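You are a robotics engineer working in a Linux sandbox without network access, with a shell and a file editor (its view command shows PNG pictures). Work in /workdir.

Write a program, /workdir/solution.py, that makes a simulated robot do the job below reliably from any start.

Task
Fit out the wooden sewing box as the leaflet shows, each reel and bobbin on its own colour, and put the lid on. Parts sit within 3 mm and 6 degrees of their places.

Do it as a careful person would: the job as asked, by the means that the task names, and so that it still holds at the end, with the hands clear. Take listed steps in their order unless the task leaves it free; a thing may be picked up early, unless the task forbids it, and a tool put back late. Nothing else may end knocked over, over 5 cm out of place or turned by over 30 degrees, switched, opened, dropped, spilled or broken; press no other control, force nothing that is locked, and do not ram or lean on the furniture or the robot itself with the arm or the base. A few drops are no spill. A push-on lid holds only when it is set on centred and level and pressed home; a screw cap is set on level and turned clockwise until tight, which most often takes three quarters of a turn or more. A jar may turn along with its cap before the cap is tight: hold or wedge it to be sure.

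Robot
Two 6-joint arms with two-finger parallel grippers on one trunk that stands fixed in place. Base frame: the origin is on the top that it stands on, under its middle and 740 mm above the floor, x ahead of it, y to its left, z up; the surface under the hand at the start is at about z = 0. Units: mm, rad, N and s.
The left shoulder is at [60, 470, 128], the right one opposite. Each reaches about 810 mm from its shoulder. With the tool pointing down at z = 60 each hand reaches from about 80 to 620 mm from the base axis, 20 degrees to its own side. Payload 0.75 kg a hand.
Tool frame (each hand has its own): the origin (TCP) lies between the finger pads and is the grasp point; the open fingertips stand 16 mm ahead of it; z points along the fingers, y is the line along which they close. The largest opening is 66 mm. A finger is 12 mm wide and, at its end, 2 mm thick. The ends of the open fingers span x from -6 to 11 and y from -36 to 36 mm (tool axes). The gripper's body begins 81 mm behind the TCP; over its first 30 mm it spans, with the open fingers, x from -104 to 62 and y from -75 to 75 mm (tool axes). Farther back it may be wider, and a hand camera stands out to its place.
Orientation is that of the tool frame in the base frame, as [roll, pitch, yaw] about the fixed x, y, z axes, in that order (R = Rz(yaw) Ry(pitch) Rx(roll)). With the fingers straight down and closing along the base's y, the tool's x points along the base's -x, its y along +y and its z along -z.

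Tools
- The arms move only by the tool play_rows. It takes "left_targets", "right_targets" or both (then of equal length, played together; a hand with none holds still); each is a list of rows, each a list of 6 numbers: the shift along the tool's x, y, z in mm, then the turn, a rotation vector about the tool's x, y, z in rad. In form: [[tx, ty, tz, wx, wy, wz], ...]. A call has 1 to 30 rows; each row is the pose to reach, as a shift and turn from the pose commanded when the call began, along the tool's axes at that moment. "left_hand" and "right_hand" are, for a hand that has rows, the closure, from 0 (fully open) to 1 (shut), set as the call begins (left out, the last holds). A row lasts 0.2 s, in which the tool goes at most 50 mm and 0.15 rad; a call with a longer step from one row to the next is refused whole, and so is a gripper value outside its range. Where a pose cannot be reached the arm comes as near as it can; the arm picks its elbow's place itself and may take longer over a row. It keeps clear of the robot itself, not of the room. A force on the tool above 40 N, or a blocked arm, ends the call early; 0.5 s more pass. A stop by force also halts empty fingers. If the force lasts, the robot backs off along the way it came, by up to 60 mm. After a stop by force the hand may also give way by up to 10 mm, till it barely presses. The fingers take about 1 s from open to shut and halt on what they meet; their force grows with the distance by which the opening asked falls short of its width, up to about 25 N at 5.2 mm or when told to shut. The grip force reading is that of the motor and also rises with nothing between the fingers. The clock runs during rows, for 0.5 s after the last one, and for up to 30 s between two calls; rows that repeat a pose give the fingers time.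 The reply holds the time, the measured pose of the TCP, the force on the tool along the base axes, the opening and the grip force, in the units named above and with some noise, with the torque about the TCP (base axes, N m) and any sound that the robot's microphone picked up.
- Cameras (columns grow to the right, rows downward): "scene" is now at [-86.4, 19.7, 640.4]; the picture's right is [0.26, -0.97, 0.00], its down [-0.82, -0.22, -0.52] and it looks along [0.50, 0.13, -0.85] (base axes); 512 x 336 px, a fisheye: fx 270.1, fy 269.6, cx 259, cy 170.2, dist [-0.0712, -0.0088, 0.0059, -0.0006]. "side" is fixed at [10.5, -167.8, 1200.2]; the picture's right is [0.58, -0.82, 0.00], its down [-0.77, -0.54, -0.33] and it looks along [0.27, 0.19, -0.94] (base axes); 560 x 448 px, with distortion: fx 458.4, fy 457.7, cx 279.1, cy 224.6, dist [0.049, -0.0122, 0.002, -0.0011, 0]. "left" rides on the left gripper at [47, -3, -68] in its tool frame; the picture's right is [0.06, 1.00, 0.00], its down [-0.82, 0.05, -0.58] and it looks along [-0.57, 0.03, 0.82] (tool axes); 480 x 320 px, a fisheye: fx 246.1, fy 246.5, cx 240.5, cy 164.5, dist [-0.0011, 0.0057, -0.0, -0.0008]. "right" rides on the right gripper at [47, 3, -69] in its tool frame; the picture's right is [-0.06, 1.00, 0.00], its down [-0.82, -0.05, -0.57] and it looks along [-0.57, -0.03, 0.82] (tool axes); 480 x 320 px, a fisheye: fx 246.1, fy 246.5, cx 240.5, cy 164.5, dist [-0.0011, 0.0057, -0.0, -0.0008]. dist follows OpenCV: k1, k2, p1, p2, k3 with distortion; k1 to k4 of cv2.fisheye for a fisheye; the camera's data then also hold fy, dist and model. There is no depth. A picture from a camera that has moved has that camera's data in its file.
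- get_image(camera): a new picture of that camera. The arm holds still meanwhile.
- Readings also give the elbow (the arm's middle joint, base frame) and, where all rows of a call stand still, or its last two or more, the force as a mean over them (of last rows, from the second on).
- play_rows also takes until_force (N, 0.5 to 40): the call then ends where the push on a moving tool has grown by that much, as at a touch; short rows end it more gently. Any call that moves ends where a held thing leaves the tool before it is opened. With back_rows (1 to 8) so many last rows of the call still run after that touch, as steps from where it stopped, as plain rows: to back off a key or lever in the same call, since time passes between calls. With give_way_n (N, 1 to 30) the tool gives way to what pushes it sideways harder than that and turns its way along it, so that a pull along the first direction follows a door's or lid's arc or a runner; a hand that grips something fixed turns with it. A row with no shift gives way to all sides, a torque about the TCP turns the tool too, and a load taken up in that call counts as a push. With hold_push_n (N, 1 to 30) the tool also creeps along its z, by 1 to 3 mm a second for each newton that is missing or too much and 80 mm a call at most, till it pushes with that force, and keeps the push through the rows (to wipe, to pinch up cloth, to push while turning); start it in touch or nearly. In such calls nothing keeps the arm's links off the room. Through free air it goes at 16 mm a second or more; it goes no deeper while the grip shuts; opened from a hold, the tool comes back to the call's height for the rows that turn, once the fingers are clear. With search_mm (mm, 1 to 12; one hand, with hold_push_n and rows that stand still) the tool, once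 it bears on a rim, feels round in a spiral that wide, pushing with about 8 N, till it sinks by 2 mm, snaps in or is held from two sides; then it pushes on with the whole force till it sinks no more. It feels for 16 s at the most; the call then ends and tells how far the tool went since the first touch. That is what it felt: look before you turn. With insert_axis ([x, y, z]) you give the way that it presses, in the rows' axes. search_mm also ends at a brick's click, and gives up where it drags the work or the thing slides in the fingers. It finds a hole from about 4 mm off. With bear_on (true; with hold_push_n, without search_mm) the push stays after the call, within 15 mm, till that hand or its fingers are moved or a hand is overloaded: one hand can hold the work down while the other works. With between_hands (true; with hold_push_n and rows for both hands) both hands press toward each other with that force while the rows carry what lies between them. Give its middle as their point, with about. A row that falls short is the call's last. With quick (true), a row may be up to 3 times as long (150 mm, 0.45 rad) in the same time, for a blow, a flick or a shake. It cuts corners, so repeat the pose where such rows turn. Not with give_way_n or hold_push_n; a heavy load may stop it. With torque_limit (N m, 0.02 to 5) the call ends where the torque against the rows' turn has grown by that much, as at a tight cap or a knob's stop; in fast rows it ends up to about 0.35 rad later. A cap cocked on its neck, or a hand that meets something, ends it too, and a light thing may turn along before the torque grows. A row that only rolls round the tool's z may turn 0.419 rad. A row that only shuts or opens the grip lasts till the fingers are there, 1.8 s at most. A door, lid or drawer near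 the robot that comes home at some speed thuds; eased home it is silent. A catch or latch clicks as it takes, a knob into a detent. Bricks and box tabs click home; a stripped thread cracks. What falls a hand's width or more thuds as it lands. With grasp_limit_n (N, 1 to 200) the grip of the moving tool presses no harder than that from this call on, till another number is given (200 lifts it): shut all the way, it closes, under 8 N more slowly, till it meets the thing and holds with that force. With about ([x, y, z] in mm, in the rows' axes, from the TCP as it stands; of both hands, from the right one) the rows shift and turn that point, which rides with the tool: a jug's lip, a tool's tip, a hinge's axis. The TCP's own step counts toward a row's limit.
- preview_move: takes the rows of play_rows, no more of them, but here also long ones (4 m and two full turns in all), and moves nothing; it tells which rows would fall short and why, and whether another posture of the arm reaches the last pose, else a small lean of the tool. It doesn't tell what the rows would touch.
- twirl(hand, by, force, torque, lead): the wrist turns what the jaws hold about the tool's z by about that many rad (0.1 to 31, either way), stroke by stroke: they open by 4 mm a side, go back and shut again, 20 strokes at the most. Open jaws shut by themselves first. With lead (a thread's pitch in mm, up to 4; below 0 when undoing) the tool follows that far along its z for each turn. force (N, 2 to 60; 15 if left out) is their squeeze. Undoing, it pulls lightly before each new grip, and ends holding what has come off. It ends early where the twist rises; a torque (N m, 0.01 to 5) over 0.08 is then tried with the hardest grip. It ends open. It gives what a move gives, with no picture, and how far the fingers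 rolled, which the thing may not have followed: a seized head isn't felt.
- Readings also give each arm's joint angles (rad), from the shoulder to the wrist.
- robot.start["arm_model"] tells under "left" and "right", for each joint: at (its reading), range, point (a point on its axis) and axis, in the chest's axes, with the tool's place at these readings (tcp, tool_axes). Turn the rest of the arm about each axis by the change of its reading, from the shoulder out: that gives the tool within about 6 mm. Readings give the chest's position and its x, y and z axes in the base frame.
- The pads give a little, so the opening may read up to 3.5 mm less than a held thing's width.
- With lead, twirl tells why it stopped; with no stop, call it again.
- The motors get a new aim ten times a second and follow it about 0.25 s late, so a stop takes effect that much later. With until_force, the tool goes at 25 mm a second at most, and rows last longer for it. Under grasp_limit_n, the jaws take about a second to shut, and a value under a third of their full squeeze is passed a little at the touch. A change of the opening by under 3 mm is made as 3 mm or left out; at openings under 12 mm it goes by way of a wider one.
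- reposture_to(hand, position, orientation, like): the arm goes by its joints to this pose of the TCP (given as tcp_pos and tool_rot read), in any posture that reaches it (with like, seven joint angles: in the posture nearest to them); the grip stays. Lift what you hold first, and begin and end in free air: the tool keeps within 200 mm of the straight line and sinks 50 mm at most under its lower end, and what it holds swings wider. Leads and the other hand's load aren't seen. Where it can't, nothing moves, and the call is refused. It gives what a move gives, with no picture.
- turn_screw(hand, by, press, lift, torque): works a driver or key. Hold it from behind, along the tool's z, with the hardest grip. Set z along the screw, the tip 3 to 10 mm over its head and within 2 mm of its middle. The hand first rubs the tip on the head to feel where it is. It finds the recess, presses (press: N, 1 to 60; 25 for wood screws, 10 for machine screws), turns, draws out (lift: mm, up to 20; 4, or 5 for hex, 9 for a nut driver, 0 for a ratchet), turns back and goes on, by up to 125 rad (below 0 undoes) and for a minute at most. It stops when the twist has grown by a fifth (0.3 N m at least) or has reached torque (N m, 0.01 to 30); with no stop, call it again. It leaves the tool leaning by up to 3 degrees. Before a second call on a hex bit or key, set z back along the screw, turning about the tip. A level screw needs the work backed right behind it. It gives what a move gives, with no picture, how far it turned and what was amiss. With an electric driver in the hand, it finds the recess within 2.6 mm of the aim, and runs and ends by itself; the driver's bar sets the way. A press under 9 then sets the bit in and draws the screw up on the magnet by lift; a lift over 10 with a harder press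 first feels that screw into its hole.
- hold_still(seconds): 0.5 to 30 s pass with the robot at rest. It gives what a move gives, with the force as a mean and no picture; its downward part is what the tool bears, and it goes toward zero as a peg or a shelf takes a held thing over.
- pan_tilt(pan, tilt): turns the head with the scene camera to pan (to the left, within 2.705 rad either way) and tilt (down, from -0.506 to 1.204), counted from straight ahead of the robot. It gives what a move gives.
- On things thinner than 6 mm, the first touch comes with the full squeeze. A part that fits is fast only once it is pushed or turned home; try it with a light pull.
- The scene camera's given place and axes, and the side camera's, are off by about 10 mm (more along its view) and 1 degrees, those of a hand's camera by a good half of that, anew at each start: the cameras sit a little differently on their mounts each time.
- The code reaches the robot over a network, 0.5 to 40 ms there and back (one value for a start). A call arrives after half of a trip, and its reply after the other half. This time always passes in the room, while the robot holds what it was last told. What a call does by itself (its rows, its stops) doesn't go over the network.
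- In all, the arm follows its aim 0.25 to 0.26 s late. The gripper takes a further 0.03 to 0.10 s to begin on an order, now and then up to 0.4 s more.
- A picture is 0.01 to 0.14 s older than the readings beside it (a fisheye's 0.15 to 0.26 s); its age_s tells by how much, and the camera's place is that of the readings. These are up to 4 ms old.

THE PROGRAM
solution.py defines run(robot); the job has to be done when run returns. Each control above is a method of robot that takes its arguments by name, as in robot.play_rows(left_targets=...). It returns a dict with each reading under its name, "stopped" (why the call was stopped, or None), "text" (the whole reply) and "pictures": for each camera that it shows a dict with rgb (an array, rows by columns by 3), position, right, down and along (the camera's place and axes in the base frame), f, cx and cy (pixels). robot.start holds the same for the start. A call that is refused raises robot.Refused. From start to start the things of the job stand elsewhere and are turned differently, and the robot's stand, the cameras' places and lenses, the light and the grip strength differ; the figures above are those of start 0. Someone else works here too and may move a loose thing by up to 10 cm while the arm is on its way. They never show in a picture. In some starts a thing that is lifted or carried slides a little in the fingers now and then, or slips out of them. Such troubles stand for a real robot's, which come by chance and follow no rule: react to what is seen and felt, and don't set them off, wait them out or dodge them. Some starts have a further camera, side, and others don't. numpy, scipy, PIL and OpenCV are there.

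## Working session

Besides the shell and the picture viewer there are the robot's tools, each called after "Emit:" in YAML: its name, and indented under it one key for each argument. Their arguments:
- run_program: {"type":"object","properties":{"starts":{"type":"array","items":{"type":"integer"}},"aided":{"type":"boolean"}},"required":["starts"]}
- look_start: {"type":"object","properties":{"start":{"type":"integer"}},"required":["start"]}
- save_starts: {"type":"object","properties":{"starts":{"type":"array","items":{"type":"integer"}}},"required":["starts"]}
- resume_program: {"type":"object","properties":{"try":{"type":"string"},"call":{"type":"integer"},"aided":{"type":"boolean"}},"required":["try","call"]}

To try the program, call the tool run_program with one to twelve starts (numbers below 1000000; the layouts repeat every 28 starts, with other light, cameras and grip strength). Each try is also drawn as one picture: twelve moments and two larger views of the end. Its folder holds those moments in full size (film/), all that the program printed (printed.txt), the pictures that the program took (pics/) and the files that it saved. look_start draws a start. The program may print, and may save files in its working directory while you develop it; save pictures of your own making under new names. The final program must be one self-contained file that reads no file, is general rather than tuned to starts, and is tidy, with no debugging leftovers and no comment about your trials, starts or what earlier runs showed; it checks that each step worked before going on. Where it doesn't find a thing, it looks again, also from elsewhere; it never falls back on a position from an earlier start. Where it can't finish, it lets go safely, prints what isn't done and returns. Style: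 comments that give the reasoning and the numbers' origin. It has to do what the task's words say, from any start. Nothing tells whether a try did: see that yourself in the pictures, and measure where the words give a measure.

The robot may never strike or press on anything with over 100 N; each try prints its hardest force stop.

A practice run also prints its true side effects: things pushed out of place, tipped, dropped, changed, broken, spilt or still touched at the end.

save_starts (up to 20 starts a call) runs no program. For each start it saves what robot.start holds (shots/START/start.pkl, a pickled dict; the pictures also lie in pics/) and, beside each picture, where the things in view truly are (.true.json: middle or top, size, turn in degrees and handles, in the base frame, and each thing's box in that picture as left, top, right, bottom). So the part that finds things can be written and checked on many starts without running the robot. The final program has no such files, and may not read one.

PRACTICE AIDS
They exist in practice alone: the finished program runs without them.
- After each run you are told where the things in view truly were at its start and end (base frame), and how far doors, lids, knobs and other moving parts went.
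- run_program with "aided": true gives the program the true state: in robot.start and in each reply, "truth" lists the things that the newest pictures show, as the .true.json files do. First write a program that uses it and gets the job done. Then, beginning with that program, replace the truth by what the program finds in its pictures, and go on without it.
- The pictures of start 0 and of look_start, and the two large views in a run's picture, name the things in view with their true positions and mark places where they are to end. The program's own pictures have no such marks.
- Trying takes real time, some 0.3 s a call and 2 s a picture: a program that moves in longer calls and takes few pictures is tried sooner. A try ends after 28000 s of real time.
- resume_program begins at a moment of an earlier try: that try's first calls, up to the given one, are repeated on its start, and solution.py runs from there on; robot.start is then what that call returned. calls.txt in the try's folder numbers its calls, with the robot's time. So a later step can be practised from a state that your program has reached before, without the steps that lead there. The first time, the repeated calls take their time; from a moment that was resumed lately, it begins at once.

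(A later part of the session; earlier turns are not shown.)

View /workdir/tmp/end_044.png

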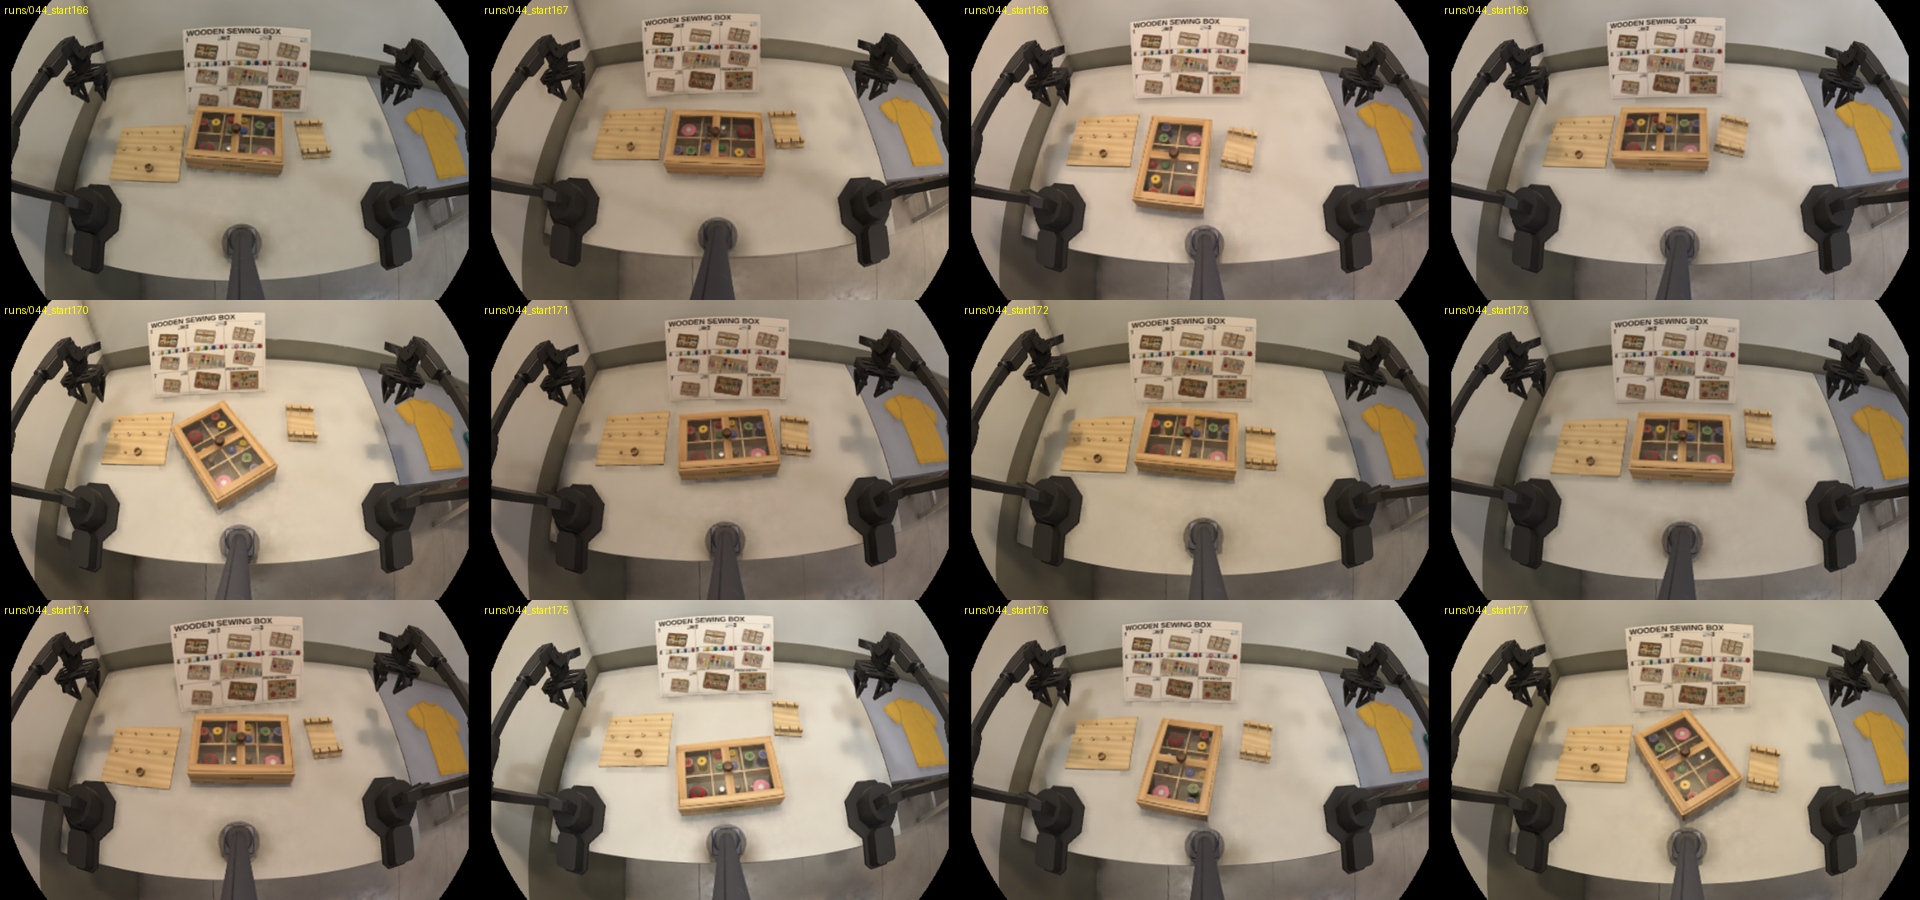

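```bash
cd /workdir && wc -l src/* && cat src/l_job.py
```

```text
   146 src/a_geom.py
   171 src/b_shape.py
   149 src/c_fit.py
    60 src/d_chain.py
   201 src/e_things.py
   282 src/f_arm.py
    44 src/g_box.py
   195 src/g_match.py
   109 src/h_room.py
   232 src/i_plan.py
   253 src/j_worker.py
   486 src/k_find.py
   495 src/l_job.py
  2823 total
# ----------------------------------------------------------------------------------------------
# The job
# ----------------------------------------------------------------------------------------------
def rise_of(part, T):
    """The height of a part's underside at T; of a divider or the lid, that of its highest corner."""
    return T[2, 3] + (0 if part.round else np.abs(T[2, :2]) @ part.solids[0][3:5])


class Job(Finder):
    def approach(self, arm, thing, plan):
        """Bring the open hand over a thing and look again. Returns whether the plan still suits."""
        part, start = thing.shape, squared(thing.shape, thing.T)
        target, opening = start @ plan.take, opening_to_take(self.room, plan.span)
        over = shifted(target, way_in(target) * (above(target, start) - target)[2, 3])
        try:
            self.rise(arm)
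            self.travel(arm, over, **arm.opened(opening))
            if not arm.reaches(target):
                raise Trouble("the hand would come too near to the robot")
        except Trouble:
            note("refused", sys.exc_info()[1])
            self.room.refused.append((arm.side, target))
            return False
        view = self.look(arm)
        arm.plan, thing.T = plan, start
        if arm.mate.held:
            return bool(self.refit(thing, [view], 7))
        self.notice(view, [thing] if part.round else ())
        # The rack's turn may have been settled only now, which swaps a divider's ends.
        if norm(gap(thing.T, start)[3:]) > 0.3:
            return False
        if not self.refit(thing, [view], 7):
            thing.lose()
            self.notice(view)
            return False
        before, now = (pose_costs(self.room, arm.side, T @ plan.take, thing, T, opening, lenient=True)
                       for T in (start, thing.T))
        suits = np.isfinite(now) and now < before + 6
        if not suits and norm(gap(thing.T, start)[:3]) < 3:
            self.room.refused.append((arm.side, target))
        return suits

    def grasp(self, arm, thing):
        """Go down round the thing, shut the fingers, and check that they hold it."""
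        plan, target = arm.plan, thing.T @ arm.plan.take
        try:
            arm.come_down(shifted(target, 6 * way_in(target)), way_in(target))
        except Trouble:
            self.room.refused.append((arm.side, target))
            raise
        if self.refit(thing, [self.look(arm)], 2) is False:
            if not arm.mate.held:
                thing.lose()
            raise Trouble("the " + thing.name + " has been moved")
        # For the 4 mm edges of a lying divider, the fingertips have to bear on what it lies on.
        target = raised(thing.T @ plan.take, -3 if thing.shape.flat and plan.span > 10 else 0)
        arm.creep(np.eye(4), target, 1.2)
        arm.grip(0)
        note("grasp", gap(arm.tool, target)[:3], arm.width)
        if not arm.holds():
            self.let_go(arm, opening_to_take(self.room, plan.span))
            thing.score = 0.0
            if not (thing.shape.round or arm.mate.held):
                thing.lose()
            raise Trouble("the fingers missed the " + thing.name)
        # The pads centre the thing. From here on its axes are those in which it will be left.
        hold = inv(arm.tool) @ thing.T
        hold[1, 3] -= (hold @ plan.take)[1, 3]
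        arm.held, thing.handled, thing.taken_at = thing, True, thing.T
        arm.hold = arm.first_hold = hold @ plan.take @ inv(plan.leave)

    def choose(self, thing):
        """The best next move for a thing, of those whose poses the robot allows; a tight one if there is no other."""
        room = self.room
        for room.gap, room.daring in ((15, 0), (7, 0), (7, 3)):
            for _ in range(25):
                plan = next_move(room, thing)
                if plan is None:
                    break
                # The robot also refuses a pose for which the other arm is in the way.
                arm = self.arms[plan.side]
                self.park(arm.mate)
                poses = squared(thing.shape, thing.T) @ plan.take, plan.goal @ plan.leave
                refused = [(plan.side, T) for T in poses if not arm.reaches(T, False)]
                if not refused:
                    return plan
                note("preview refused", plan.cost)
                room.refused += refused
        room.refused.clear()
        thing.score = 0.0
        raise Trouble("no hand can get at the " + thing.name)

    def fell_in(self, thing):
        """Whether a thing that slipped from the fingers has dropped into its seat."""
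        middle = apply(self.rig.box() @ thing.seat, UP * thing.shape.height / 2)
        if thing.T is not None and norm(thing.middle - middle) < 4:
            thing.seated = True
            self.inspect(thing, [])
        return thing.seated

    def take(self, thing):
        """Find a thing and pick it up. Returns the arm that holds it, or None if that needs another go."""
        part = thing.shape
        for _ in range(3):
            if thing.T is None:
                self.seek(thing)
                if self.fell_in(thing):
                    return None
            if thing.T is not None and part.round and (part.shiny or lean(thing.T) > 0.06 or thing.score < part.clear):
                self.study(thing)
            if thing.T is not None:
                break
        else:
            raise Trouble("the " + thing.name + " is not to be found")
        plan = self.choose(thing)
        note("==", thing.name, plan.side, plan.onto, plan.cost, thing.T[:3, 3], lean(thing.T))
        arm = self.arms[plan.side]
        if not self.approach(arm, thing, plan):
            return None
        self.grasp(arm, thing)
        self.lift(arm)
        return arm

    def lift(self, arm):
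        """Lift what the hand has just taken. If the rack comes along with a divider, put it back and try again.

        Leant outward by over the slot's play of 2.5 degrees, a divider jams; leant inward, it sheds the rack."""
        rack, start, foot = self.room.rack, arm.tool, arm.held.T[:3, 3]
        racked = arm.held in dict(self.groups(rack)[0]) if rack.T is not None else False
        for inward in (2 * DEG, 4 * DEG, 6 * DEG):
            if racked:
                turn = rack.T[:3, 0] * inward * round(apply(inv(rack.T), foot)[1] / 32)
                arm.line(pose(foot, rot(turn)) @ pose(-foot) @ start, 8)
            self.rise(arm, 3)
            view = self.measure_load(arm, fresh=True)[0]
            if not racked or inward > 5 * DEG or self.stands(rack, view):
                return
            arm.come_down(raised(start, 20))
            arm.creep(np.eye(4), start, 2)

    def let_go(self, arm, opening, seated=False):
        self.carry(arm)
        arm.grip(opening)
        if arm.held:
            arm.held.seated, arm.held = seated, None
        self.rise(arm, 3)

    def post_helper(self, arm):
        """Bring the other hand's camera to where it sees the held thing from the side, and the box with it."""
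        helper, part, seat = arm.mate, arm.held.shape, self.rig.box() @ arm.held.seat
        toward, lens = bearing(helper.side, seat[:3, 3]), self.lens[helper.side]
        options = np.array(list(itertools.product(toward + np.arange(-6, 7) * 0.25, np.array([50, 60, 68]) * DEG,
                                                  (230, 270, 320), (70, 95, 120))))
        poses = np.array([camera_pose(np.r_[seat[:2, 3], z], *option) for *option, z in options])
        outline = outline_balls(part)[:, :3]
        P = np.vstack([apply(raised(seat, part.gate + 11), outline), apply(raised(seat, 15), outline)])
        shown = np.array([lens.sees(lens.pixels(apply(inv(T @ self.rig.mount(helper.side)), P))).mean() for T in poses])
        azimuth, slant, distance, _ = options.T
        # Best is a low, near view square to the thing's length that shows it both above the box and in it.
        cost = 3 * np.cos(azimuth - heading(seat)) ** 2 + abs(azimuth - toward) / 2 + distance / 100 - 2 * slant
        poses = poses[np.argsort(cost - 8 * shown)]
        for _ in range(3):
            view = self.go_and_look(helper, poses, 25)
            note("helper", view and view.box_fit and view.box_fit.share)
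            if view is None or view.box_fit:
                break
            poses = poses[norm(poses[:, :3, 3] - helper.tool[:3, 3], axis=1) > 50]
        return helper if view and view.box_fit else None

    def respin(self, arm, goals, onto):
        """Choose among goals for the held thing as it now sits in the fingers, and a turn about its axis.

        Returns the goal's index; the thing's axes are turned to suit."""
        thing, part = arm.held, arm.held.shape
        spins = np.array([flat_pose(0, 0, 0, a) for a in np.arange(0, 6.28, np.pi / 12 if part.round else np.pi)])
        cost = np.array([leave_costs(self.room, arm.side, goal @ spins @ inv(arm.hold), thing, goal, onto,
                                     arm.plan.span, lenient=True) for goal in goals])
        note("spin", cost[0, 0], cost.min(1))
        cost[:, 0] -= 3
        if not np.isfinite(cost.min()):
            raise Trouble("there is no room for the hand as it holds the " + thing.name)
        i, k = np.unravel_index(cost.argmin(), cost.shape)
        arm.hold, arm.first_hold = arm.hold @ inv(spins[k]), arm.first_hold @ inv(spins[k])
        return i

    def arrive(self, arm):
        """Carry the held thing to above its seat, and make sure that the box is still there.

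        Returns the arm that watches, if any, and where the thing is to be let go."""
        thing = arm.held
        for attempt in range(3):
            self.rise(arm)
            self.park(arm.mate)
            goals = seat_goals(self.room, thing)
            choice = self.respin(arm, goals, "seat")
            self.travel(arm, above(goals[choice] @ inv(arm.hold), goals[choice]))
            view = self.measure_load(arm)[0]
            helper = None if thing.shape.round else self.post_helper(arm)
            fits = [v.box_fit for v in (self.measure_load(arm, helper) if helper else [view]) if v.box_fit]
            note("arrive", [(f.count, round(f.share, 2)) for f in fits])
            # Through the lid's glass the box is dim, so there it will also do that both cameras find it.
            plain = any(fit.share > (0.58 if thing.shape is LID else 0.66) - 0.1 * attempt for fit in fits)
            if plain or thing.shape is LID and len(fits) > 1:
                return helper, thing.shape.leaves[choice]
            self.find_box_again()
        raise Trouble("the box is not where it should be")

    def height(self, arm):
        """How far the held thing is above its seat."""
        self.carry(arm)
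        off = inv(self.rig.box() @ arm.held.seat) @ arm.held.T
        note("off", off[:3, 3], rotvec(off) / DEG, arm.force)
        return rise_of(arm.held.shape, off)

    def downhill(self, arm):
        """If a divider or the lid has tipped with one end on the box's rim: the way from that end to the other."""
        part, seat = arm.held.shape, self.rig.box() @ arm.held.seat
        off = inv(seat) @ arm.held.T
        ends = off[2, :2] * part.solids[0][3:5]
        return seat[:3, :2] @ (-np.sign(ends) * (np.abs(ends) > 1.5) * (seat[2, 3] + rise_of(part, off) > RIM - 2))

    def centre(self, arm, goal):
        """Steer the held thing, at the height that it has, to within 0.8 mm of a goal. Returns the miss."""
        for strides in range(9):
            miss = gap(goal, arm.tool @ arm.hold)
            if norm(miss[:2]) < 0.8 or strides == 8:
                note("centre", strides, miss[:3])
                return norm(miss[:2])
            arm.creep(arm.hold, raised(goal, -miss[2]))

    def press_home(self, arm, helper, at):
        """Lower a divider that is in its slots, or the lid, till it bears on its seat. Returns whether it does."""
        height = self.height(arm)
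        for sway in (0, 0.6, 1.2, 1.8):
            # Halfway down, the notches of two dividers meet: that takes short strides again.
            if height > 30 and not sway:
                arm.creep(arm.hold, at(27), 3)
            if height < 15 or arm.creep(arm.hold, at(min(height, 22) - 7), 1, sway):
                arm.creep(arm.hold, at(-3), 2.5 - sway, sway)
            self.measure_load(arm, helper)
            height = self.height(arm)
            # Caught on the rim, a corner of the lid is 5.6 mm high: half of that tells the two cases apart.
            if height < (3 if arm.held.shape is LID else 2):
                return True
            if height > arm.held.shape.free:
                break
            arm.come_down(at(height) @ inv(arm.hold))
        return False

    def insert(self, arm):
        """Fit the held thing in its seat and let go."""
        thing, part = arm.held, arm.held.shape
        helper, leave = self.arrive(arm)

        def at(height):
            return shifted(self.rig.box() @ thing.seat @ pose(UP * height, leave[:3, :3]), doubt)

        # What one picture tells least is how far off a small thing is: each attempt allows for another error.
        sight = unit(thing.middle - (arm.tool @ CAMERA[arm.side])[:3, 3]) * (1, 1, 0) * (part.round and part.width < 40)
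        # A long thing tips in the fingers if one end is caught, so it is tried less far past its gate.
        end, bite, aside = leave[2, 3], 9 if part.round else 5, np.zeros(3)
        for attempt in range(6 if part.round else 10):
            doubt = sight * (0, 3, -3, 5.5, 0, -5.5)[attempt % 6] + aside
            if slack(arm.side, arm.joints(at(end) @ inv(arm.hold))) < -0.015:
                raise Trouble("the seat is out of reach as the hand holds the " + thing.name)
            arm.come_down(at(max(part.gate, end) + (8 if part.round else 11)) @ inv(arm.hold))
            self.measure_load(arm, helper)
            note("over", self.height(arm))
            arm.creep(arm.hold, at(max(part.gate - bite, end)), 1, min(0.4 * attempt, 1.0 if part.round else 1.5))
            if not part.round:
                self.measure_load(arm, helper)
            if self.height(arm) > part.free:
                # It has under 1 mm of play, so the next attempt aims 0.5 mm away from an end that was caught.
                aside = aside if part.round else np.clip(aside + 0.5 * self.downhill(arm), -1, 1)
                continue
            if part.flat:
                # Inside the slots it is aimed at their middle: an end that rubs stays behind, and it jams.
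                doubt = np.zeros(3)
                arm.creep(arm.hold, at(part.gate - 13), 2)
                self.measure_load(arm, helper)
                if self.height(arm) > part.free - 3:
                    continue
            if part.round and end < part.gate - bite:
                arm.creep(arm.hold, at(end), 3)
                if self.height(arm) > part.free - 2.5:
                    continue
            # Nothing guides a wide part as it falls the last few mm: off centre it lands on its ring.
            if part.width > 40 and self.centre(arm, at(end)) > 1.4 + 0.3 * attempt:
                continue
            if part.round or self.press_home(arm, helper, at):
                note("attempts", attempt + 1)
                return self.let_go(arm, opening_to_leave(part.width) + 10 * (part is LID), True)
        raise Trouble("the " + thing.name + " would not go in")

    def rested(self, arm, goal):
        """A pose on the table for the held thing, raised by as much as the fingertips stand out under it."""
        balls = hand_balls(arm.plan.span + 12)
        return raised(goal, max(1 - (apply(goal @ inv(arm.hold), balls[:, :3])[:, 2] - balls[:, 3]).min(), 0))

    def set_down(self, arm, goal):
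        """Stand or lay the held thing on the table; going 3 mm too low makes sure that it is down."""
        thing = arm.held
        if lean(goal) < 0.1:
            self.respin(arm, [self.rested(arm, goal)], "table")
        self.travel(arm, above(goal @ inv(arm.hold), goal))
        self.measure_load(arm)
        end = self.rested(arm, goal)
        if not arm.reaches(end @ inv(arm.hold)):
            raise Trouble("the hand would come too near to the robot")
        arm.come_down(raised(end, 12) @ inv(arm.hold))
        arm.creep(arm.hold, raised(end, -3), 2)
        self.let_go(arm, arm.plan.span + 12)
        thing.T, thing.score = goal, 0.7
        self.notice(self.look(arm))

    def hand_over(self, giver, goal):
        """Pass the held thing to the other hand."""
        thing, taker = giver.held, giver.mate
        self.park(taker)
        self.travel(giver, goal @ inv(giver.hold))
        self.measure_load(giver)
        for _ in range(3):
            self.carry(giver)
            seats = seat_goals(self.room, thing)
            options = plans(self.room, thing, thing.T, seats, "seat", [taker.side], [self.figure(giver)])
            if options and self.approach(taker, thing, options[0]):
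                break
        else:
            raise Trouble("the other hand can't take the " + thing.name)
        self.grasp(taker, thing)
        giver.grip(opening_to_take(self.room, giver.plan.span))
        giver.held = None
        giver.line(giver.tool @ pose((0, 0, -50)), 20)
        self.park(giver)
        self.measure_load(taker, fresh=True)

    def deliver(self, arm):
        """Bring the held thing where the arm's plan wants it."""
        thing, plan = arm.held, arm.plan
        if plan.onto == "table":
            return self.set_down(arm, plan.goal)
        if plan.onto == "hand":
            self.hand_over(arm, plan.goal)
            return self.deliver(arm.mate)
        self.insert(arm)
        self.inspect(thing, [self.look(arm)])

    def sits(self, thing, views):
        """Whether these views together show a thing in its seat: True, False, or None if they leave it open."""
        part, seat = thing.shape, self.rig.box() @ thing.seat
        prior = information((3, 3, 1.5), 0.08 if part.round else 0.02)
        fit = max((self.fit(thing, views, raised(seat, dz), prior, (4, 3, 2)) for dz in (0, 4, 8)),
                  key=lambda f: f.share - 0.01 * (f.T[2, 3] - seat[2, 3]))
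        exact = self.fit(thing, views, seat, information(0.3, 0.005), (3, 2))
        off = inv(seat) @ fit.T
        aside = norm(apply(off, UP * part.height / 2)[:2])
        note("sits", thing.name, len(views), fit.count, fit.share, exact.share, aside, rise_of(part, off), lean(off) / DEG)
        # Edges alone won't do: the bare post has the thimble's, and the yellow bobbin has few on its yellow spot.
        there = not part.round or any(presence(v, part, seat, self.backdrop(v, [thing])[0]) > 1 / 3 for v in views)
        note("there", there)
        # Just inside the task's 3 mm and 6 degrees. But a small part can neither hang nor lean halfway down its
        # peg or socket, and the thimble's lower rim is so faint that even two views may put it 7 mm high.
        small = part.round and part.width < 40
        low = rise_of(part, off) < (7.5 if small and len(views) > 1 else 2.5)
        within = aside < 2.8 and low and (small or lean(off) < 5.5 * DEG)
        if there and within and fit.count > 20 and fit.share > 0.45:
            return True
        elsewhere = fit.share > max(0.45, exact.share + 0.12) or exact.share < 0.2 and thing.name != "yellow bobbin"
        return False if fit.count > 60 and (elsewhere or not there) else None

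    def inspect(self, thing, first):
        """Make sure that a thing sits, with up to four views. One that doesn't counts as loose again."""
        part, views, verdict = thing.shape, [], None
        more = self.close_views(apply(self.rig.box() @ thing.seat, UP * part.height), 200 + part.half_length / 2, 30)
        for count, view in enumerate(itertools.chain(first, more), 1):
            if view.box_seen is not None:
                views.append(view)
            for seen in views:
                seen.T = self.rig.box() @ inv(seen.box_seen)
            scene = self.room.scene([thing])
            views = [v for v in views if self.in_view(v, part, self.rig.box() @ thing.seat, scene + v.others) > 0.2]
            # A wide part has play in its ring, and one view can't tell its height from its place.
            if count >= len(first) and len(views) > (part.width > 40):
                verdict = self.sits(thing, views)
            if verdict or len(views) > 3:
                break
        if verdict is False:
            thing.seated, thing.T, thing.score = False, self.rig.box() @ thing.seat, 0.0

    def put_aside(self, arm):
        """Change the arm's plan: the held thing goes onto the table, to be taken anew."""
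        thing, plan, feet = arm.held, arm.plan, [(self.room.feet, np.eye(4))]
        # A divider that is held by its edges can only be laid flat.
        rests = LYING_DIVIDER if thing.shape.flat and plan.span > 10 else [np.eye(4)]
        outline, yaws = outline_balls(thing.shape), heading(thing.taken_at) + np.arange(12) * np.pi / 6
        places = [*free_spots(self.room, thing, [arm.side], 8), thing.taken_at[:2, 3]]
        # On its edge a divider may fall to either side, and then needs room for the fingers beside it.
        for spare, place in itertools.product((75, 55, 4) if thing.shape.flat else (4,), places):
            goals = np.array([flat_pose(*place, 0, yaw) @ rest for yaw in yaws for rest in rests])
            tools = np.array([self.rested(arm, goal) for goal in goals]) @ inv(arm.hold)
            cost = pose_costs(self.room, arm.side, tools, thing, goals[0], plan.span + 12)
            room_left = self.room.distances(placed(goals, outline[:, :3]), outline[:, 3] + spare, [thing], feet)
            cost += np.where(room_left[:, 1:].min(1) > 0, 0, np.inf)
            if np.isfinite(cost.min()):
                plan.goal, plan.onto = goals[cost.argmin()], "table"
                return

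    def recover(self):
        """After trouble, lift the hands clear and see what they still hold."""
        for arm in self.arms.values():
            try:
                arm.play([arm.aim])
                if arm.held and not arm.holds():
                    self.carry(arm)
                    arm.held.lose()
                    arm.held = None
                self.rise(arm)
                if arm.held:
                    self.measure_load(arm)
                    self.rise(arm)
            except FAULTS:
                continue

    def holder(self):
        return next((arm for arm in self.arms.values() if arm.held), None)

    def fit_in(self, thing):
        """Take a thing to its seat, by way of the table or the other hand if need be. Returns whether it sits."""
        troubles = 0
        self.room.refused.clear()
        for _ in range(30):
            if thing.seated or troubles > (11 if self.holder() else 7):
                break
            try:
                arm = self.holder() or self.take(thing)
                if arm:
                    self.deliver(arm)
            except FAULTS as trouble:
                note("TROUBLE", repr(trouble))
                print(trouble)
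                troubles += 1
                self.recover()
                # A new grasp may help; but a divider or the lid is awkward to put down, so it gets more tries first.
                if self.holder() and troubles % (2 if thing.shape.round else 4) == 0:
                    self.put_aside(self.holder())
        if self.holder():
            raise Trouble("the " + thing.name + " can't be put down")
        return thing.seated

    def fit_all(self, things):
        """Fit these things in their order and look them over; what doesn't sit then gets a second go."""
        for _ in range(2):
            for thing in things:
                TAG[0] = thing.name
                if not self.fit_in(thing) and not thing.shape.round:
                    return False
            TAG[0] = "review"
            views = list(itertools.islice(self.close_views(apply(self.rig.box(), UP * 30), 250, 20), 2))
            for thing in [t for t in things if t.seated]:
                self.inspect(thing, views)
            if all(thing.seated for thing in things):
                return True
        return False

    def work(self):
        *parts, lid = self.room.kit
        self.get_ready()
        self.sweep(np.ones(len(TABLE_POINTS), np.float32), lambda: all(t.score > t.shape.clear for t in parts[3:]))
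        for large in (self.room.board, lid, self.room.rack):
            self.examine(large)
        if self.fit_all(parts[:3]) and self.fit_all(parts):
            self.fit_all([lid])

    def stand_down(self, arm):
        """Take a hand clear of the work. What it still holds is lowered till it bears on something, and left there."""
        if arm.held:
            self.carry(arm)
            lowest = apply(arm.held.T, outline_balls(arm.held.shape)[:, :3])[:, 2].min()
            with contextlib.suppress(Trouble):
                arm.creep(np.eye(4), raised(arm.tool, -lowest - 3), 4)
            self.let_go(arm, arm.plan.span + 12)
        self.park(arm)


def run(robot):
    job = Job(robot)
    # Whatever has ended a stage, the hands still have to be taken clear.
    for stage in (job.work, lambda: job.stand_down(job.arms["left"]), lambda: job.stand_down(job.arms["right"])):
        try:
            stage()
        except Exception as trouble:
            note("FATAL", __import__("traceback").format_exc())
            print("Stopped:", trouble)
    left = [thing.name for thing in job.room.kit if not thing.seated]
    print("Not done: " + ", ".join(left) if left else "The box is fitted out and its lid is on.")
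```

```bash
cd /workdir && sed -n 1,80p solution.py; grep -n "no hand can get" solution.py
```

```text
"""Fit out the sewing box in the leaflet's order, and put its lid on.

Every thing is known as a small drawing in three dimensions, which is searched for in the pictures and
then fitted to their edges. The readings misplace a hand by some mm and degrees, far more than the
slots and pegs allow, so the box itself serves as the gauge: each picture of it corrects the arm.
For each thing the program
  1. plans a grasp that clears all else, both where the thing is and at its seat (by way of the table
     or the other hand if there is none),
  2. looks again on the way down, since things get moved, and checks the fingers' opening,
  3. measures how the thing sits in the fingers, since it may slide there,
  4. lowers it in strides of 1 mm, and tries again if it is held up,
  5. looks whether it sits, and takes it anew if it doesn't.
Units are mm and rad; poses are in the base frame unless said otherwise.
"""
import contextlib
import copy
import itertools

import cv2
import numpy as np
from scipy.spatial.transform import Rotation

# ----------------------------------------------------------------------------------------------
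# Poses (4 x 4 matrices, mm and rad) and cameras
# ----------------------------------------------------------------------------------------------
UP = np.array([0.0, 0.0, 1.0])
DEG = np.pi / 180
norm = np.linalg.norm


def unit(v):
    return v / np.maximum(norm(v, axis=-1, keepdims=True), 1e-12)


def rot(w):
    return cv2.Rodrigues(np.array(w, float))[0]


def rotvec(R):
    return Rotation.from_matrix(R[:3, :3]).as_rotvec()


def pose(p=(0, 0, 0), R=None):
    T = np.eye(4)
    T[:3, 3] = p
    if R is not None:
        T[:3, :3] = R
    return T


def flat_pose(x, y, z=0.0, yaw=0.0):
    return pose((x, y, z), rot((0, 0, yaw)))


def inv(T):
    return pose(-T[:3, :3].T @ T[:3, 3], T[:3, :3].T)


def apply(T, P):
    return np.asarray(P, float) @ T[:3, :3].T + T[:3, 3]


def placed(poses, P):
    """Points at each of many poses (poses x points x 3)."""
    return np.moveaxis(poses[:, :3, :3] @ P.T + poses[:, :3, 3:], 1, 2)


def step(T, d):
    """T shifted by d[:3] and turned by d[3:] about its own origin, along the outer axes."""
    return pose(T[:3, 3] + d[:3], rot(d[3:]) @ T[:3, :3])


def gap(A, B):
    """The d for which step(B, d) is A."""
    return np.r_[A[:3, 3] - B[:3, 3], rotvec(A[:3, :3] @ B[:3, :3].T)]


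def shifted(T, v):
    return pose(T[:3, 3] + v, T[:3, :3])

2413:        raise Trouble("no hand can get at the " + thing.name)
```

View /workdir/runs/044_start173/film.png

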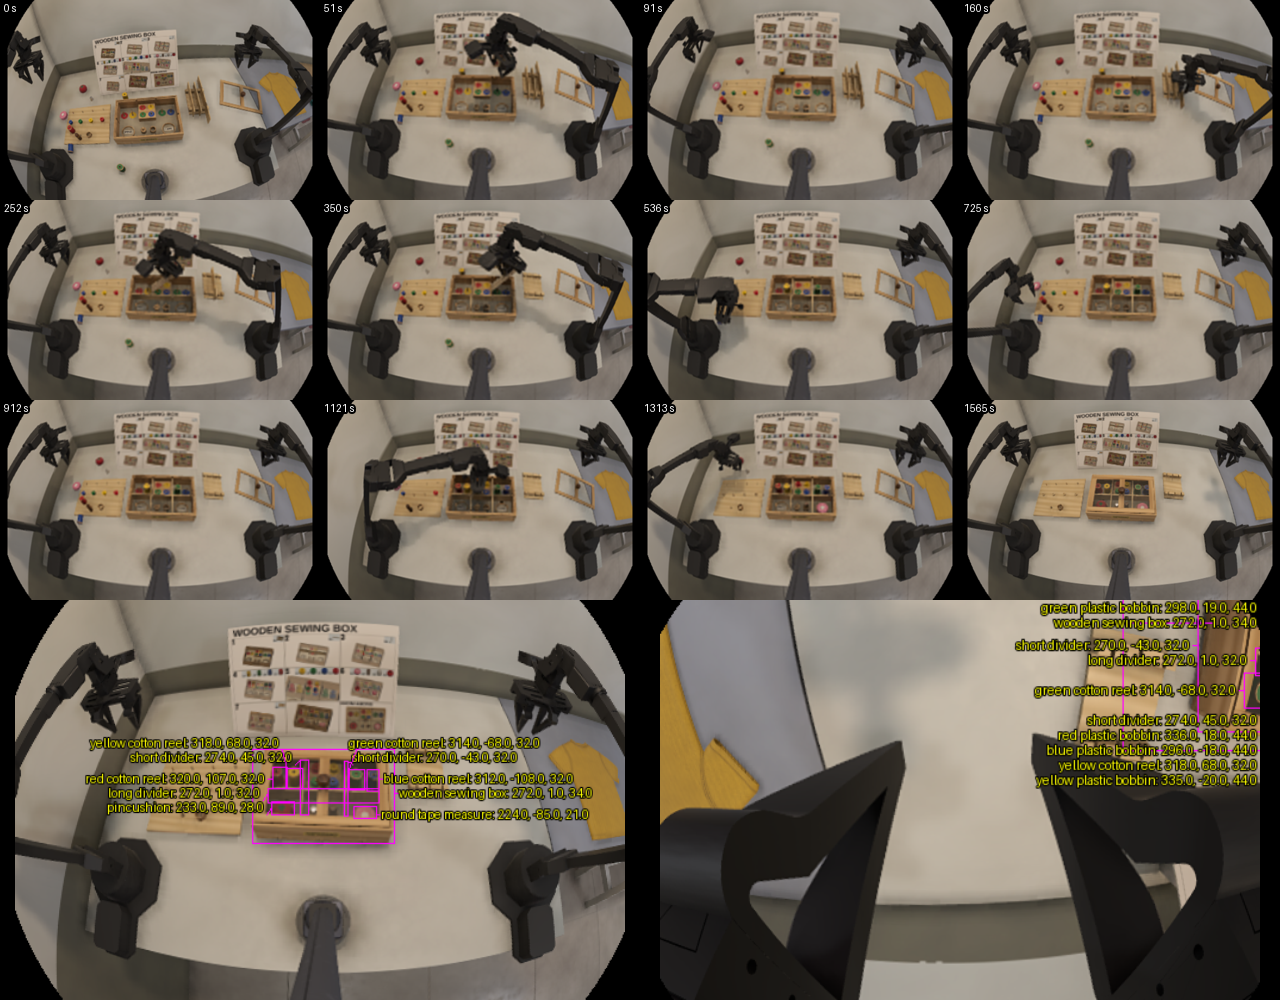

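```bash
cd /workdir && cat src/i_plan.py; head -5 runs/044_start173/calls.txt | cut -c1-200
```

```text
# ----------------------------------------------------------------------------------------------
# Choosing a grasp
# ----------------------------------------------------------------------------------------------
# The point between the pads that takes a part: the blades' middle, 7.5 mm from their tips.
PAD = np.array([3.0, 0.0, 9.0])
# A carried part's underside passes 12 mm over the box's rim.
CARRY_LEVEL = RIM + 12
TILTS = np.array([0, 8, -8, 16, -16, 24, -24, 32, -32, 40, -40, 46, -46, 52]) * DEG


def opening_to_take(room, span):
    return min(span + room.gap, FULL_OPENING)


def opening_to_leave(span):
    return span + 4


def above(T, thing_T):
    """The tool's pose T, raised till the part that it holds at thing_T can be carried."""
    return T + np.outer([0, 0, 1, 0], [0, 0, 0, 1]) * max(CARRY_LEVEL - thing_T[2, 3], 25)


def way_in(T):
    """The step that takes a tool at T 1 mm higher without moving it across its pads."""
    way = UP - T[:3, 1] * T[2, 1]
    return way / max(way[2], 0.5)


def grasps(part, holds=None, tilts=TILTS, shallow=False):
    """Poses of the tool on a part [grasp, alike, 4, 4] and their costs.

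    Poses that are alike differ by a turn of the part that makes no difference to it.
    A shallow grasp, 4 mm nearer to the tips, keeps them off the table under a lying part."""
    if part.round:
        spins = [np.arange(24) * np.pi / 12]
    else:
        spins = [(a, a + np.pi) for a in (np.arange(12) * np.pi / 12 if part is LID else (0,))]
    poses, costs = [], []
    for rank, (x, z) in enumerate(holds or part.holds):
        for tilt in tilts:
            R = pointing(0, tilt)
            G = pose((x, 0, z) - R @ (PAD + 4 * UP * shallow), R)
            poses += [[flat_pose(0, 0, 0, a) @ G for a in alike] for alike in spins]
            # The camera measures a held part best from a little to the side.
            costs += [12 * (tilt - 3 * DEG) ** 2 * (2 if tilt < 0 else 1) + (abs(x) / 15 if x else rank)] * len(spins)
    return np.array(poses), np.array(costs)


def span_of(part, G):
    """How much of a part lies between the pads of a tool at G, in the part's axes."""
    return part.height if abs(G[2, 1]) > 0.7 else part.width


def end_grasps(part):
    """As grasps, with the pads on a lying part's two ends."""
    turns = [rot((k * np.pi / 2, 0, 0)) for k in (-1, 1)]
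    ends = [pose(UP * part.height / 2 - R @ (PAD + 4 * UP * (part.width < 25)), R) for R in turns]
    return np.array([[flat_pose(0, 0, 0, a) @ G for a in np.arange(36) * np.pi / 18] for G in ends]), np.zeros(2)


def edge_grasps(part):
    """As grasps, with the fingertips on a lying divider's two long edges, 1 mm short of its far face."""
    turns = [rot((-np.pi / 2, 0, 0)) @ rot((0, 0, a)) for a in (0, np.pi)]
    places = np.linspace(-1, 1, 9) * (part.half_length - 12)
    poses = [pose((x, 1, part.height / 2) - R @ (PAD[0], 0, 16.5), R) for x in places for R in turns]
    return np.array([[G, flat_pose(0, 0, 0, np.pi) @ G] for G in poses]), np.repeat(np.abs(places) / 15, 2)


def squared(part, T):
    """A round part's pose, spun so that its y axis is level: pads that close along y are level then."""
    if not part.round or lean(T) < 0.05:
        return T
    y = unit(np.cross(UP, T[:3, 2]))
    return pose(T[:3, 3], np.stack([np.cross(y, T[:3, 2]), y, T[:3, 2]], 1))


def pose_costs(room, side, tools, thing, thing_T, opening, more=(), lenient=False, stretch=0):
    """What speaks against each of many tool poses at a part; infinite where the arm can't work so.

    stretch weighs against a straight elbow, with which the tool jumps about by 2.5 mm from aim to aim.
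    A plan that is under way is judged leniently, so that each new measurement doesn't upset it."""
    T = tools.reshape(-1, 4, 4)
    lifted = above(T, thing_T)
    q, q_lifted = room.rig.joints(side, T), room.rig.joints(side, lifted)
    spare = np.minimum(slack(side, q), slack(side, q_lifted))
    cost, ok = np.full(len(T), np.inf), np.flatnonzero(spare > (0 if lenient else 0.02))
    if len(ok):
        d = room.hand_distances(side, T[ok], q[ok], hand_balls(opening), [thing], more)
        # As a folded arm lifts, its elbow swings back toward the wall; that gets 5 mm more.
        links = link_balls(side, lifted[ok], q_lifted[ok])
        d = np.hstack([d] + [clearances(wall.shape, wall.T, *links) - 5 for wall in room.walls.values()])
        cost[ok] = (np.maximum(7 - d, 0) ** 2).sum(1) / 5 + np.maximum(20 - d, 0).sum(1) / 100
        cost[ok] += 150 * np.maximum(0.2 - spare[ok], 0) ** 2 + 0.05 * q[ok, 5] ** 2
        cost[ok] += stretch * np.maximum(1.25 - q[ok, 2], 0) ** 2 + 20 * np.minimum(q[ok, 1] + 0.35, 0) ** 2
        cost[ok[d.min(1) < (-1.5 if lenient else 0.5) - room.daring]] = np.inf
    for refused_side, refused in room.refused:
        off = T - refused
        alike = (norm(off[:, :3, 3], axis=1) < 20) & (norm(off[:, :3, :3], axis=(1, 2)) < 0.4)
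        cost[alike & (side == refused_side)] += 30 if lenient else np.inf
    return cost.reshape(tools.shape[:-2])


def leave_costs(room, side, tools, thing, goal, onto, span, lenient=False):
    """What speaks against each of many tool poses for leaving a thing at goal."""
    part, opening = thing.shape, opening_to_leave(span)
    if onto != "seat":
        return pose_costs(room, side, tools, thing, goal, opening, lenient=lenient)
    stretch = 12 if part.round else 25 if part is LID else 50
    return pose_costs(room, side, tools, thing, goal, opening, lenient=lenient, stretch=stretch) \
        + 40 * lean(goal) + 2 * (goal[2, 3] - thing.seat[2, 3] - part.leaves[0][2, 3])


class Plan:
    """Take a thing with the tool at take (in the thing's axes), and bring it to goal with the tool at leave.

    There it is fitted in its "seat", set on the "table", or passed to the other "hand"."""

    def __init__(self, cost, side, span, take, leave, goal, onto):
        self.cost, self.side, self.span = cost, side, span
        self.take, self.leave, self.goal, self.onto = take, leave, goal, onto


def plans(room, thing, start, goals, onto, sides=("left", "right"), more=(), among=None):
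    """The ways to bring a thing from start to one of the goals in one grasp, the best first."""
    part, found, lying = thing.shape, [], lean(start) > 1
    G, base = among or grasps(part, shallow=lying and part.width < 25)
    flip, span = pose((0, 0, part.height), rot((np.pi, 0, 0))), span_of(part, G[0, 0])
    for side in sides:
        for turn in (np.eye(4), flip) if part.flips and lying else (np.eye(4),):
            take = pose_costs(room, side, start @ turn @ G, thing, start, opening_to_take(room, span), more)
            ok = np.flatnonzero(np.isfinite(take.min(1)))
            for goal in goals if len(ok) else ():
                leave = leave_costs(room, side, goal @ G[ok], thing, goal, onto, span)
                for i, row in zip(ok, leave + base[ok, None] / (1 if onto == "seat" else 4)):
                    k = take[i].argmin()
                    found += [Plan(take[i, k] + row[j], side, span, turn @ G[i, k], G[i, j], goal, onto)
                              for j in np.argsort(row)[:2] if np.isfinite(row[j])]
    return sorted(found, key=lambda p: p.cost)


def seat_goals(room, thing):
    return [room.rig.box() @ thing.seat @ leave for leave in thing.shape.leaves]


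def cheapest(options):
    return options[0].cost if options else np.inf


def free_spots(room, thing, sides, count):
    """Places on the table with room for the hand round them, which these arms reach at their ease."""
    spots = np.array([(x, y, 30.0) for x in range(140, 480, 20) for y in range(-320, 500, 20)])
    room_left = room.distances(spots[:, None], np.array([40.0]), [thing])[:, 1:].min(1)
    cost = np.where(room_left > thing.shape.width / 2 - 10, (30 - room_left) / 10, np.inf)
    for side in sides:
        cost += np.maximum(np.abs(norm((spots - SHOULDER[side])[:, :2], axis=1) - 390) - 70, 0) / 25
    chosen = []
    while len(chosen) < count and np.isfinite(cost.min()):
        chosen.append(spots[cost.argmin(), :2])
        cost[norm(spots[:, :2] - chosen[-1], axis=1) < 55] = np.inf
    return chosen


def by_table(room, thing, start, side, count=6):
    """The best first move for standing a round part on the table, from where this arm can seat it."""
    best, seat = None, seat_goals(room, thing)
    goals = [flat_pose(*p) for p in free_spots(room, thing, {side, "left" if start[1, 3] > 0 else "right"}, count)]
    firsts = plans(room, thing, start, goals, "table")
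    for goal in goals:
        first = next((p for p in firsts if p.goal is goal), None)
        if first and (best is None or first.cost < best.cost):
            first.cost += cheapest(plans(room, thing, goal, seat, "seat", [side])) + 6
            best = first if best is None or first.cost < best.cost else best
    return [best] if best and np.isfinite(best.cost) else []


def by_turning(room, thing, start):
    """The best move for laying a lying part down where, and pointing so that, it can be stood up."""
    part, side = thing.shape, "left" if start[1, 3] > -30 else "right"
    steep, goals = grasps(part, tilts=TILTS[-5:], shallow=part.width < 25), []
    for p in free_spots(room, thing, [side], 5):
        for yaw in np.arange(8) * np.pi / 4:
            goal = flat_pose(*p, part.width / 2, yaw) @ pose((-part.height / 2, 0, 0), rot((0, np.pi / 2, 0)))
            goals.append((cheapest(plans(room, thing, goal, [flat_pose(*p)], "table", [side], among=steep)), goal))
    holds = [(0, part.height * k) for k in (0.5, 0.3, 0.7)[:3 if part.height > 30 else 1]]
    across = grasps(part, holds, np.add.outer((-90, 90), np.arange(-48, 49, 4)).ravel() * DEG, part.width < 25)
    found = []
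    for later, goal in sorted(goals, key=lambda g: g[0])[:6]:
        for among in (across, end_grasps(part)) if np.isfinite(later) else ():
            for plan in plans(room, thing, start, [goal], "table", among=among)[:1]:
                plan.cost += later
                found.append(plan)
    return sorted(found, key=lambda p: p.cost)


def by_hand(room, thing, start, side):
    """The best first move for passing a divider in the air to the arm on this side."""
    part, giver, best = thing.shape, "left" if side == "right" else "right", None
    goals = [flat_pose(x, 0, CARRY_LEVEL + 20, np.pi / 2) for x in (260, 330, 400)]
    ends = grasps(part, [(k * (part.half_length - 22), part.holds[0][1]) for k in (-1, 1)])
    firsts = plans(room, thing, start, goals, "hand", [giver], among=ends) if lean(start) < 1 else []
    if not firsts:
        # One hand has its edges and the other is to have its faces: it is passed lying over halfway.
        goals = [pose((x, 0, CARRY_LEVEL + 30), rot((k * 40 * DEG, 0, 0))) for x in (300, 380) for k in (-1, 1)]
        firsts = plans(room, thing, start, goals, "hand", [giver], among=edge_grasps(part))
    # The giver has to lean well away toward its own side, to leave room for the taker.
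    away = np.sign(SHOULDER[giver][1])
    for first in sorted(firsts, key=lambda p: p.cost - 0.2 * away * apply(p.goal @ p.leave, (0, 0, -100))[1])[:14]:
        T = first.goal @ first.leave
        figure = arm_figure(giver, T, room.rig.joints(giver, T), opening_to_leave(first.span))
        first.cost += cheapest(plans(room, thing, first.goal, seat_goals(room, thing), "seat", [side], [figure]))
        best = first if best is None or first.cost < best.cost else best
    return [best] if best and np.isfinite(best.cost) else []


def next_move(room, thing):
    """The best next move that brings a thing toward its seat, or None."""
    part, start, seats = thing.shape, squared(thing.shape, thing.T), seat_goals(room, thing)
    options = plans(room, thing, start, seats, "seat")[:1] if lean(start) < (0.1 if part.round else 1) else []
    G, base = grasps(part)
    ease = {side: min((leave_costs(room, side, seat @ G, thing, seat, "seat", part.width).min(1) + base).min()
                      for seat in seats) for side in SHOULDER}
    for side in sorted(ease, key=ease.get):
        # A second grasp is a risk of its own: it pays only if it eases the seating by much.
        if ease[side] + 10 < cheapest(options) and part is not LID:
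            options += by_table(room, thing, start, side) if part.round else by_hand(room, thing, start, side)
            options.sort(key=lambda p: p.cost)
    if not options and part.round:
        options = by_turning(room, thing, start) if lean(start) > 1 else plans(room, thing, start, seats, "seat")
    return options[0] if options else None


1 0.8 s reposture_to
2 2.5 s play_rows
3 2.5 s get_image
4 3.4 s reposture_to
5 5.2 s play_rows
```

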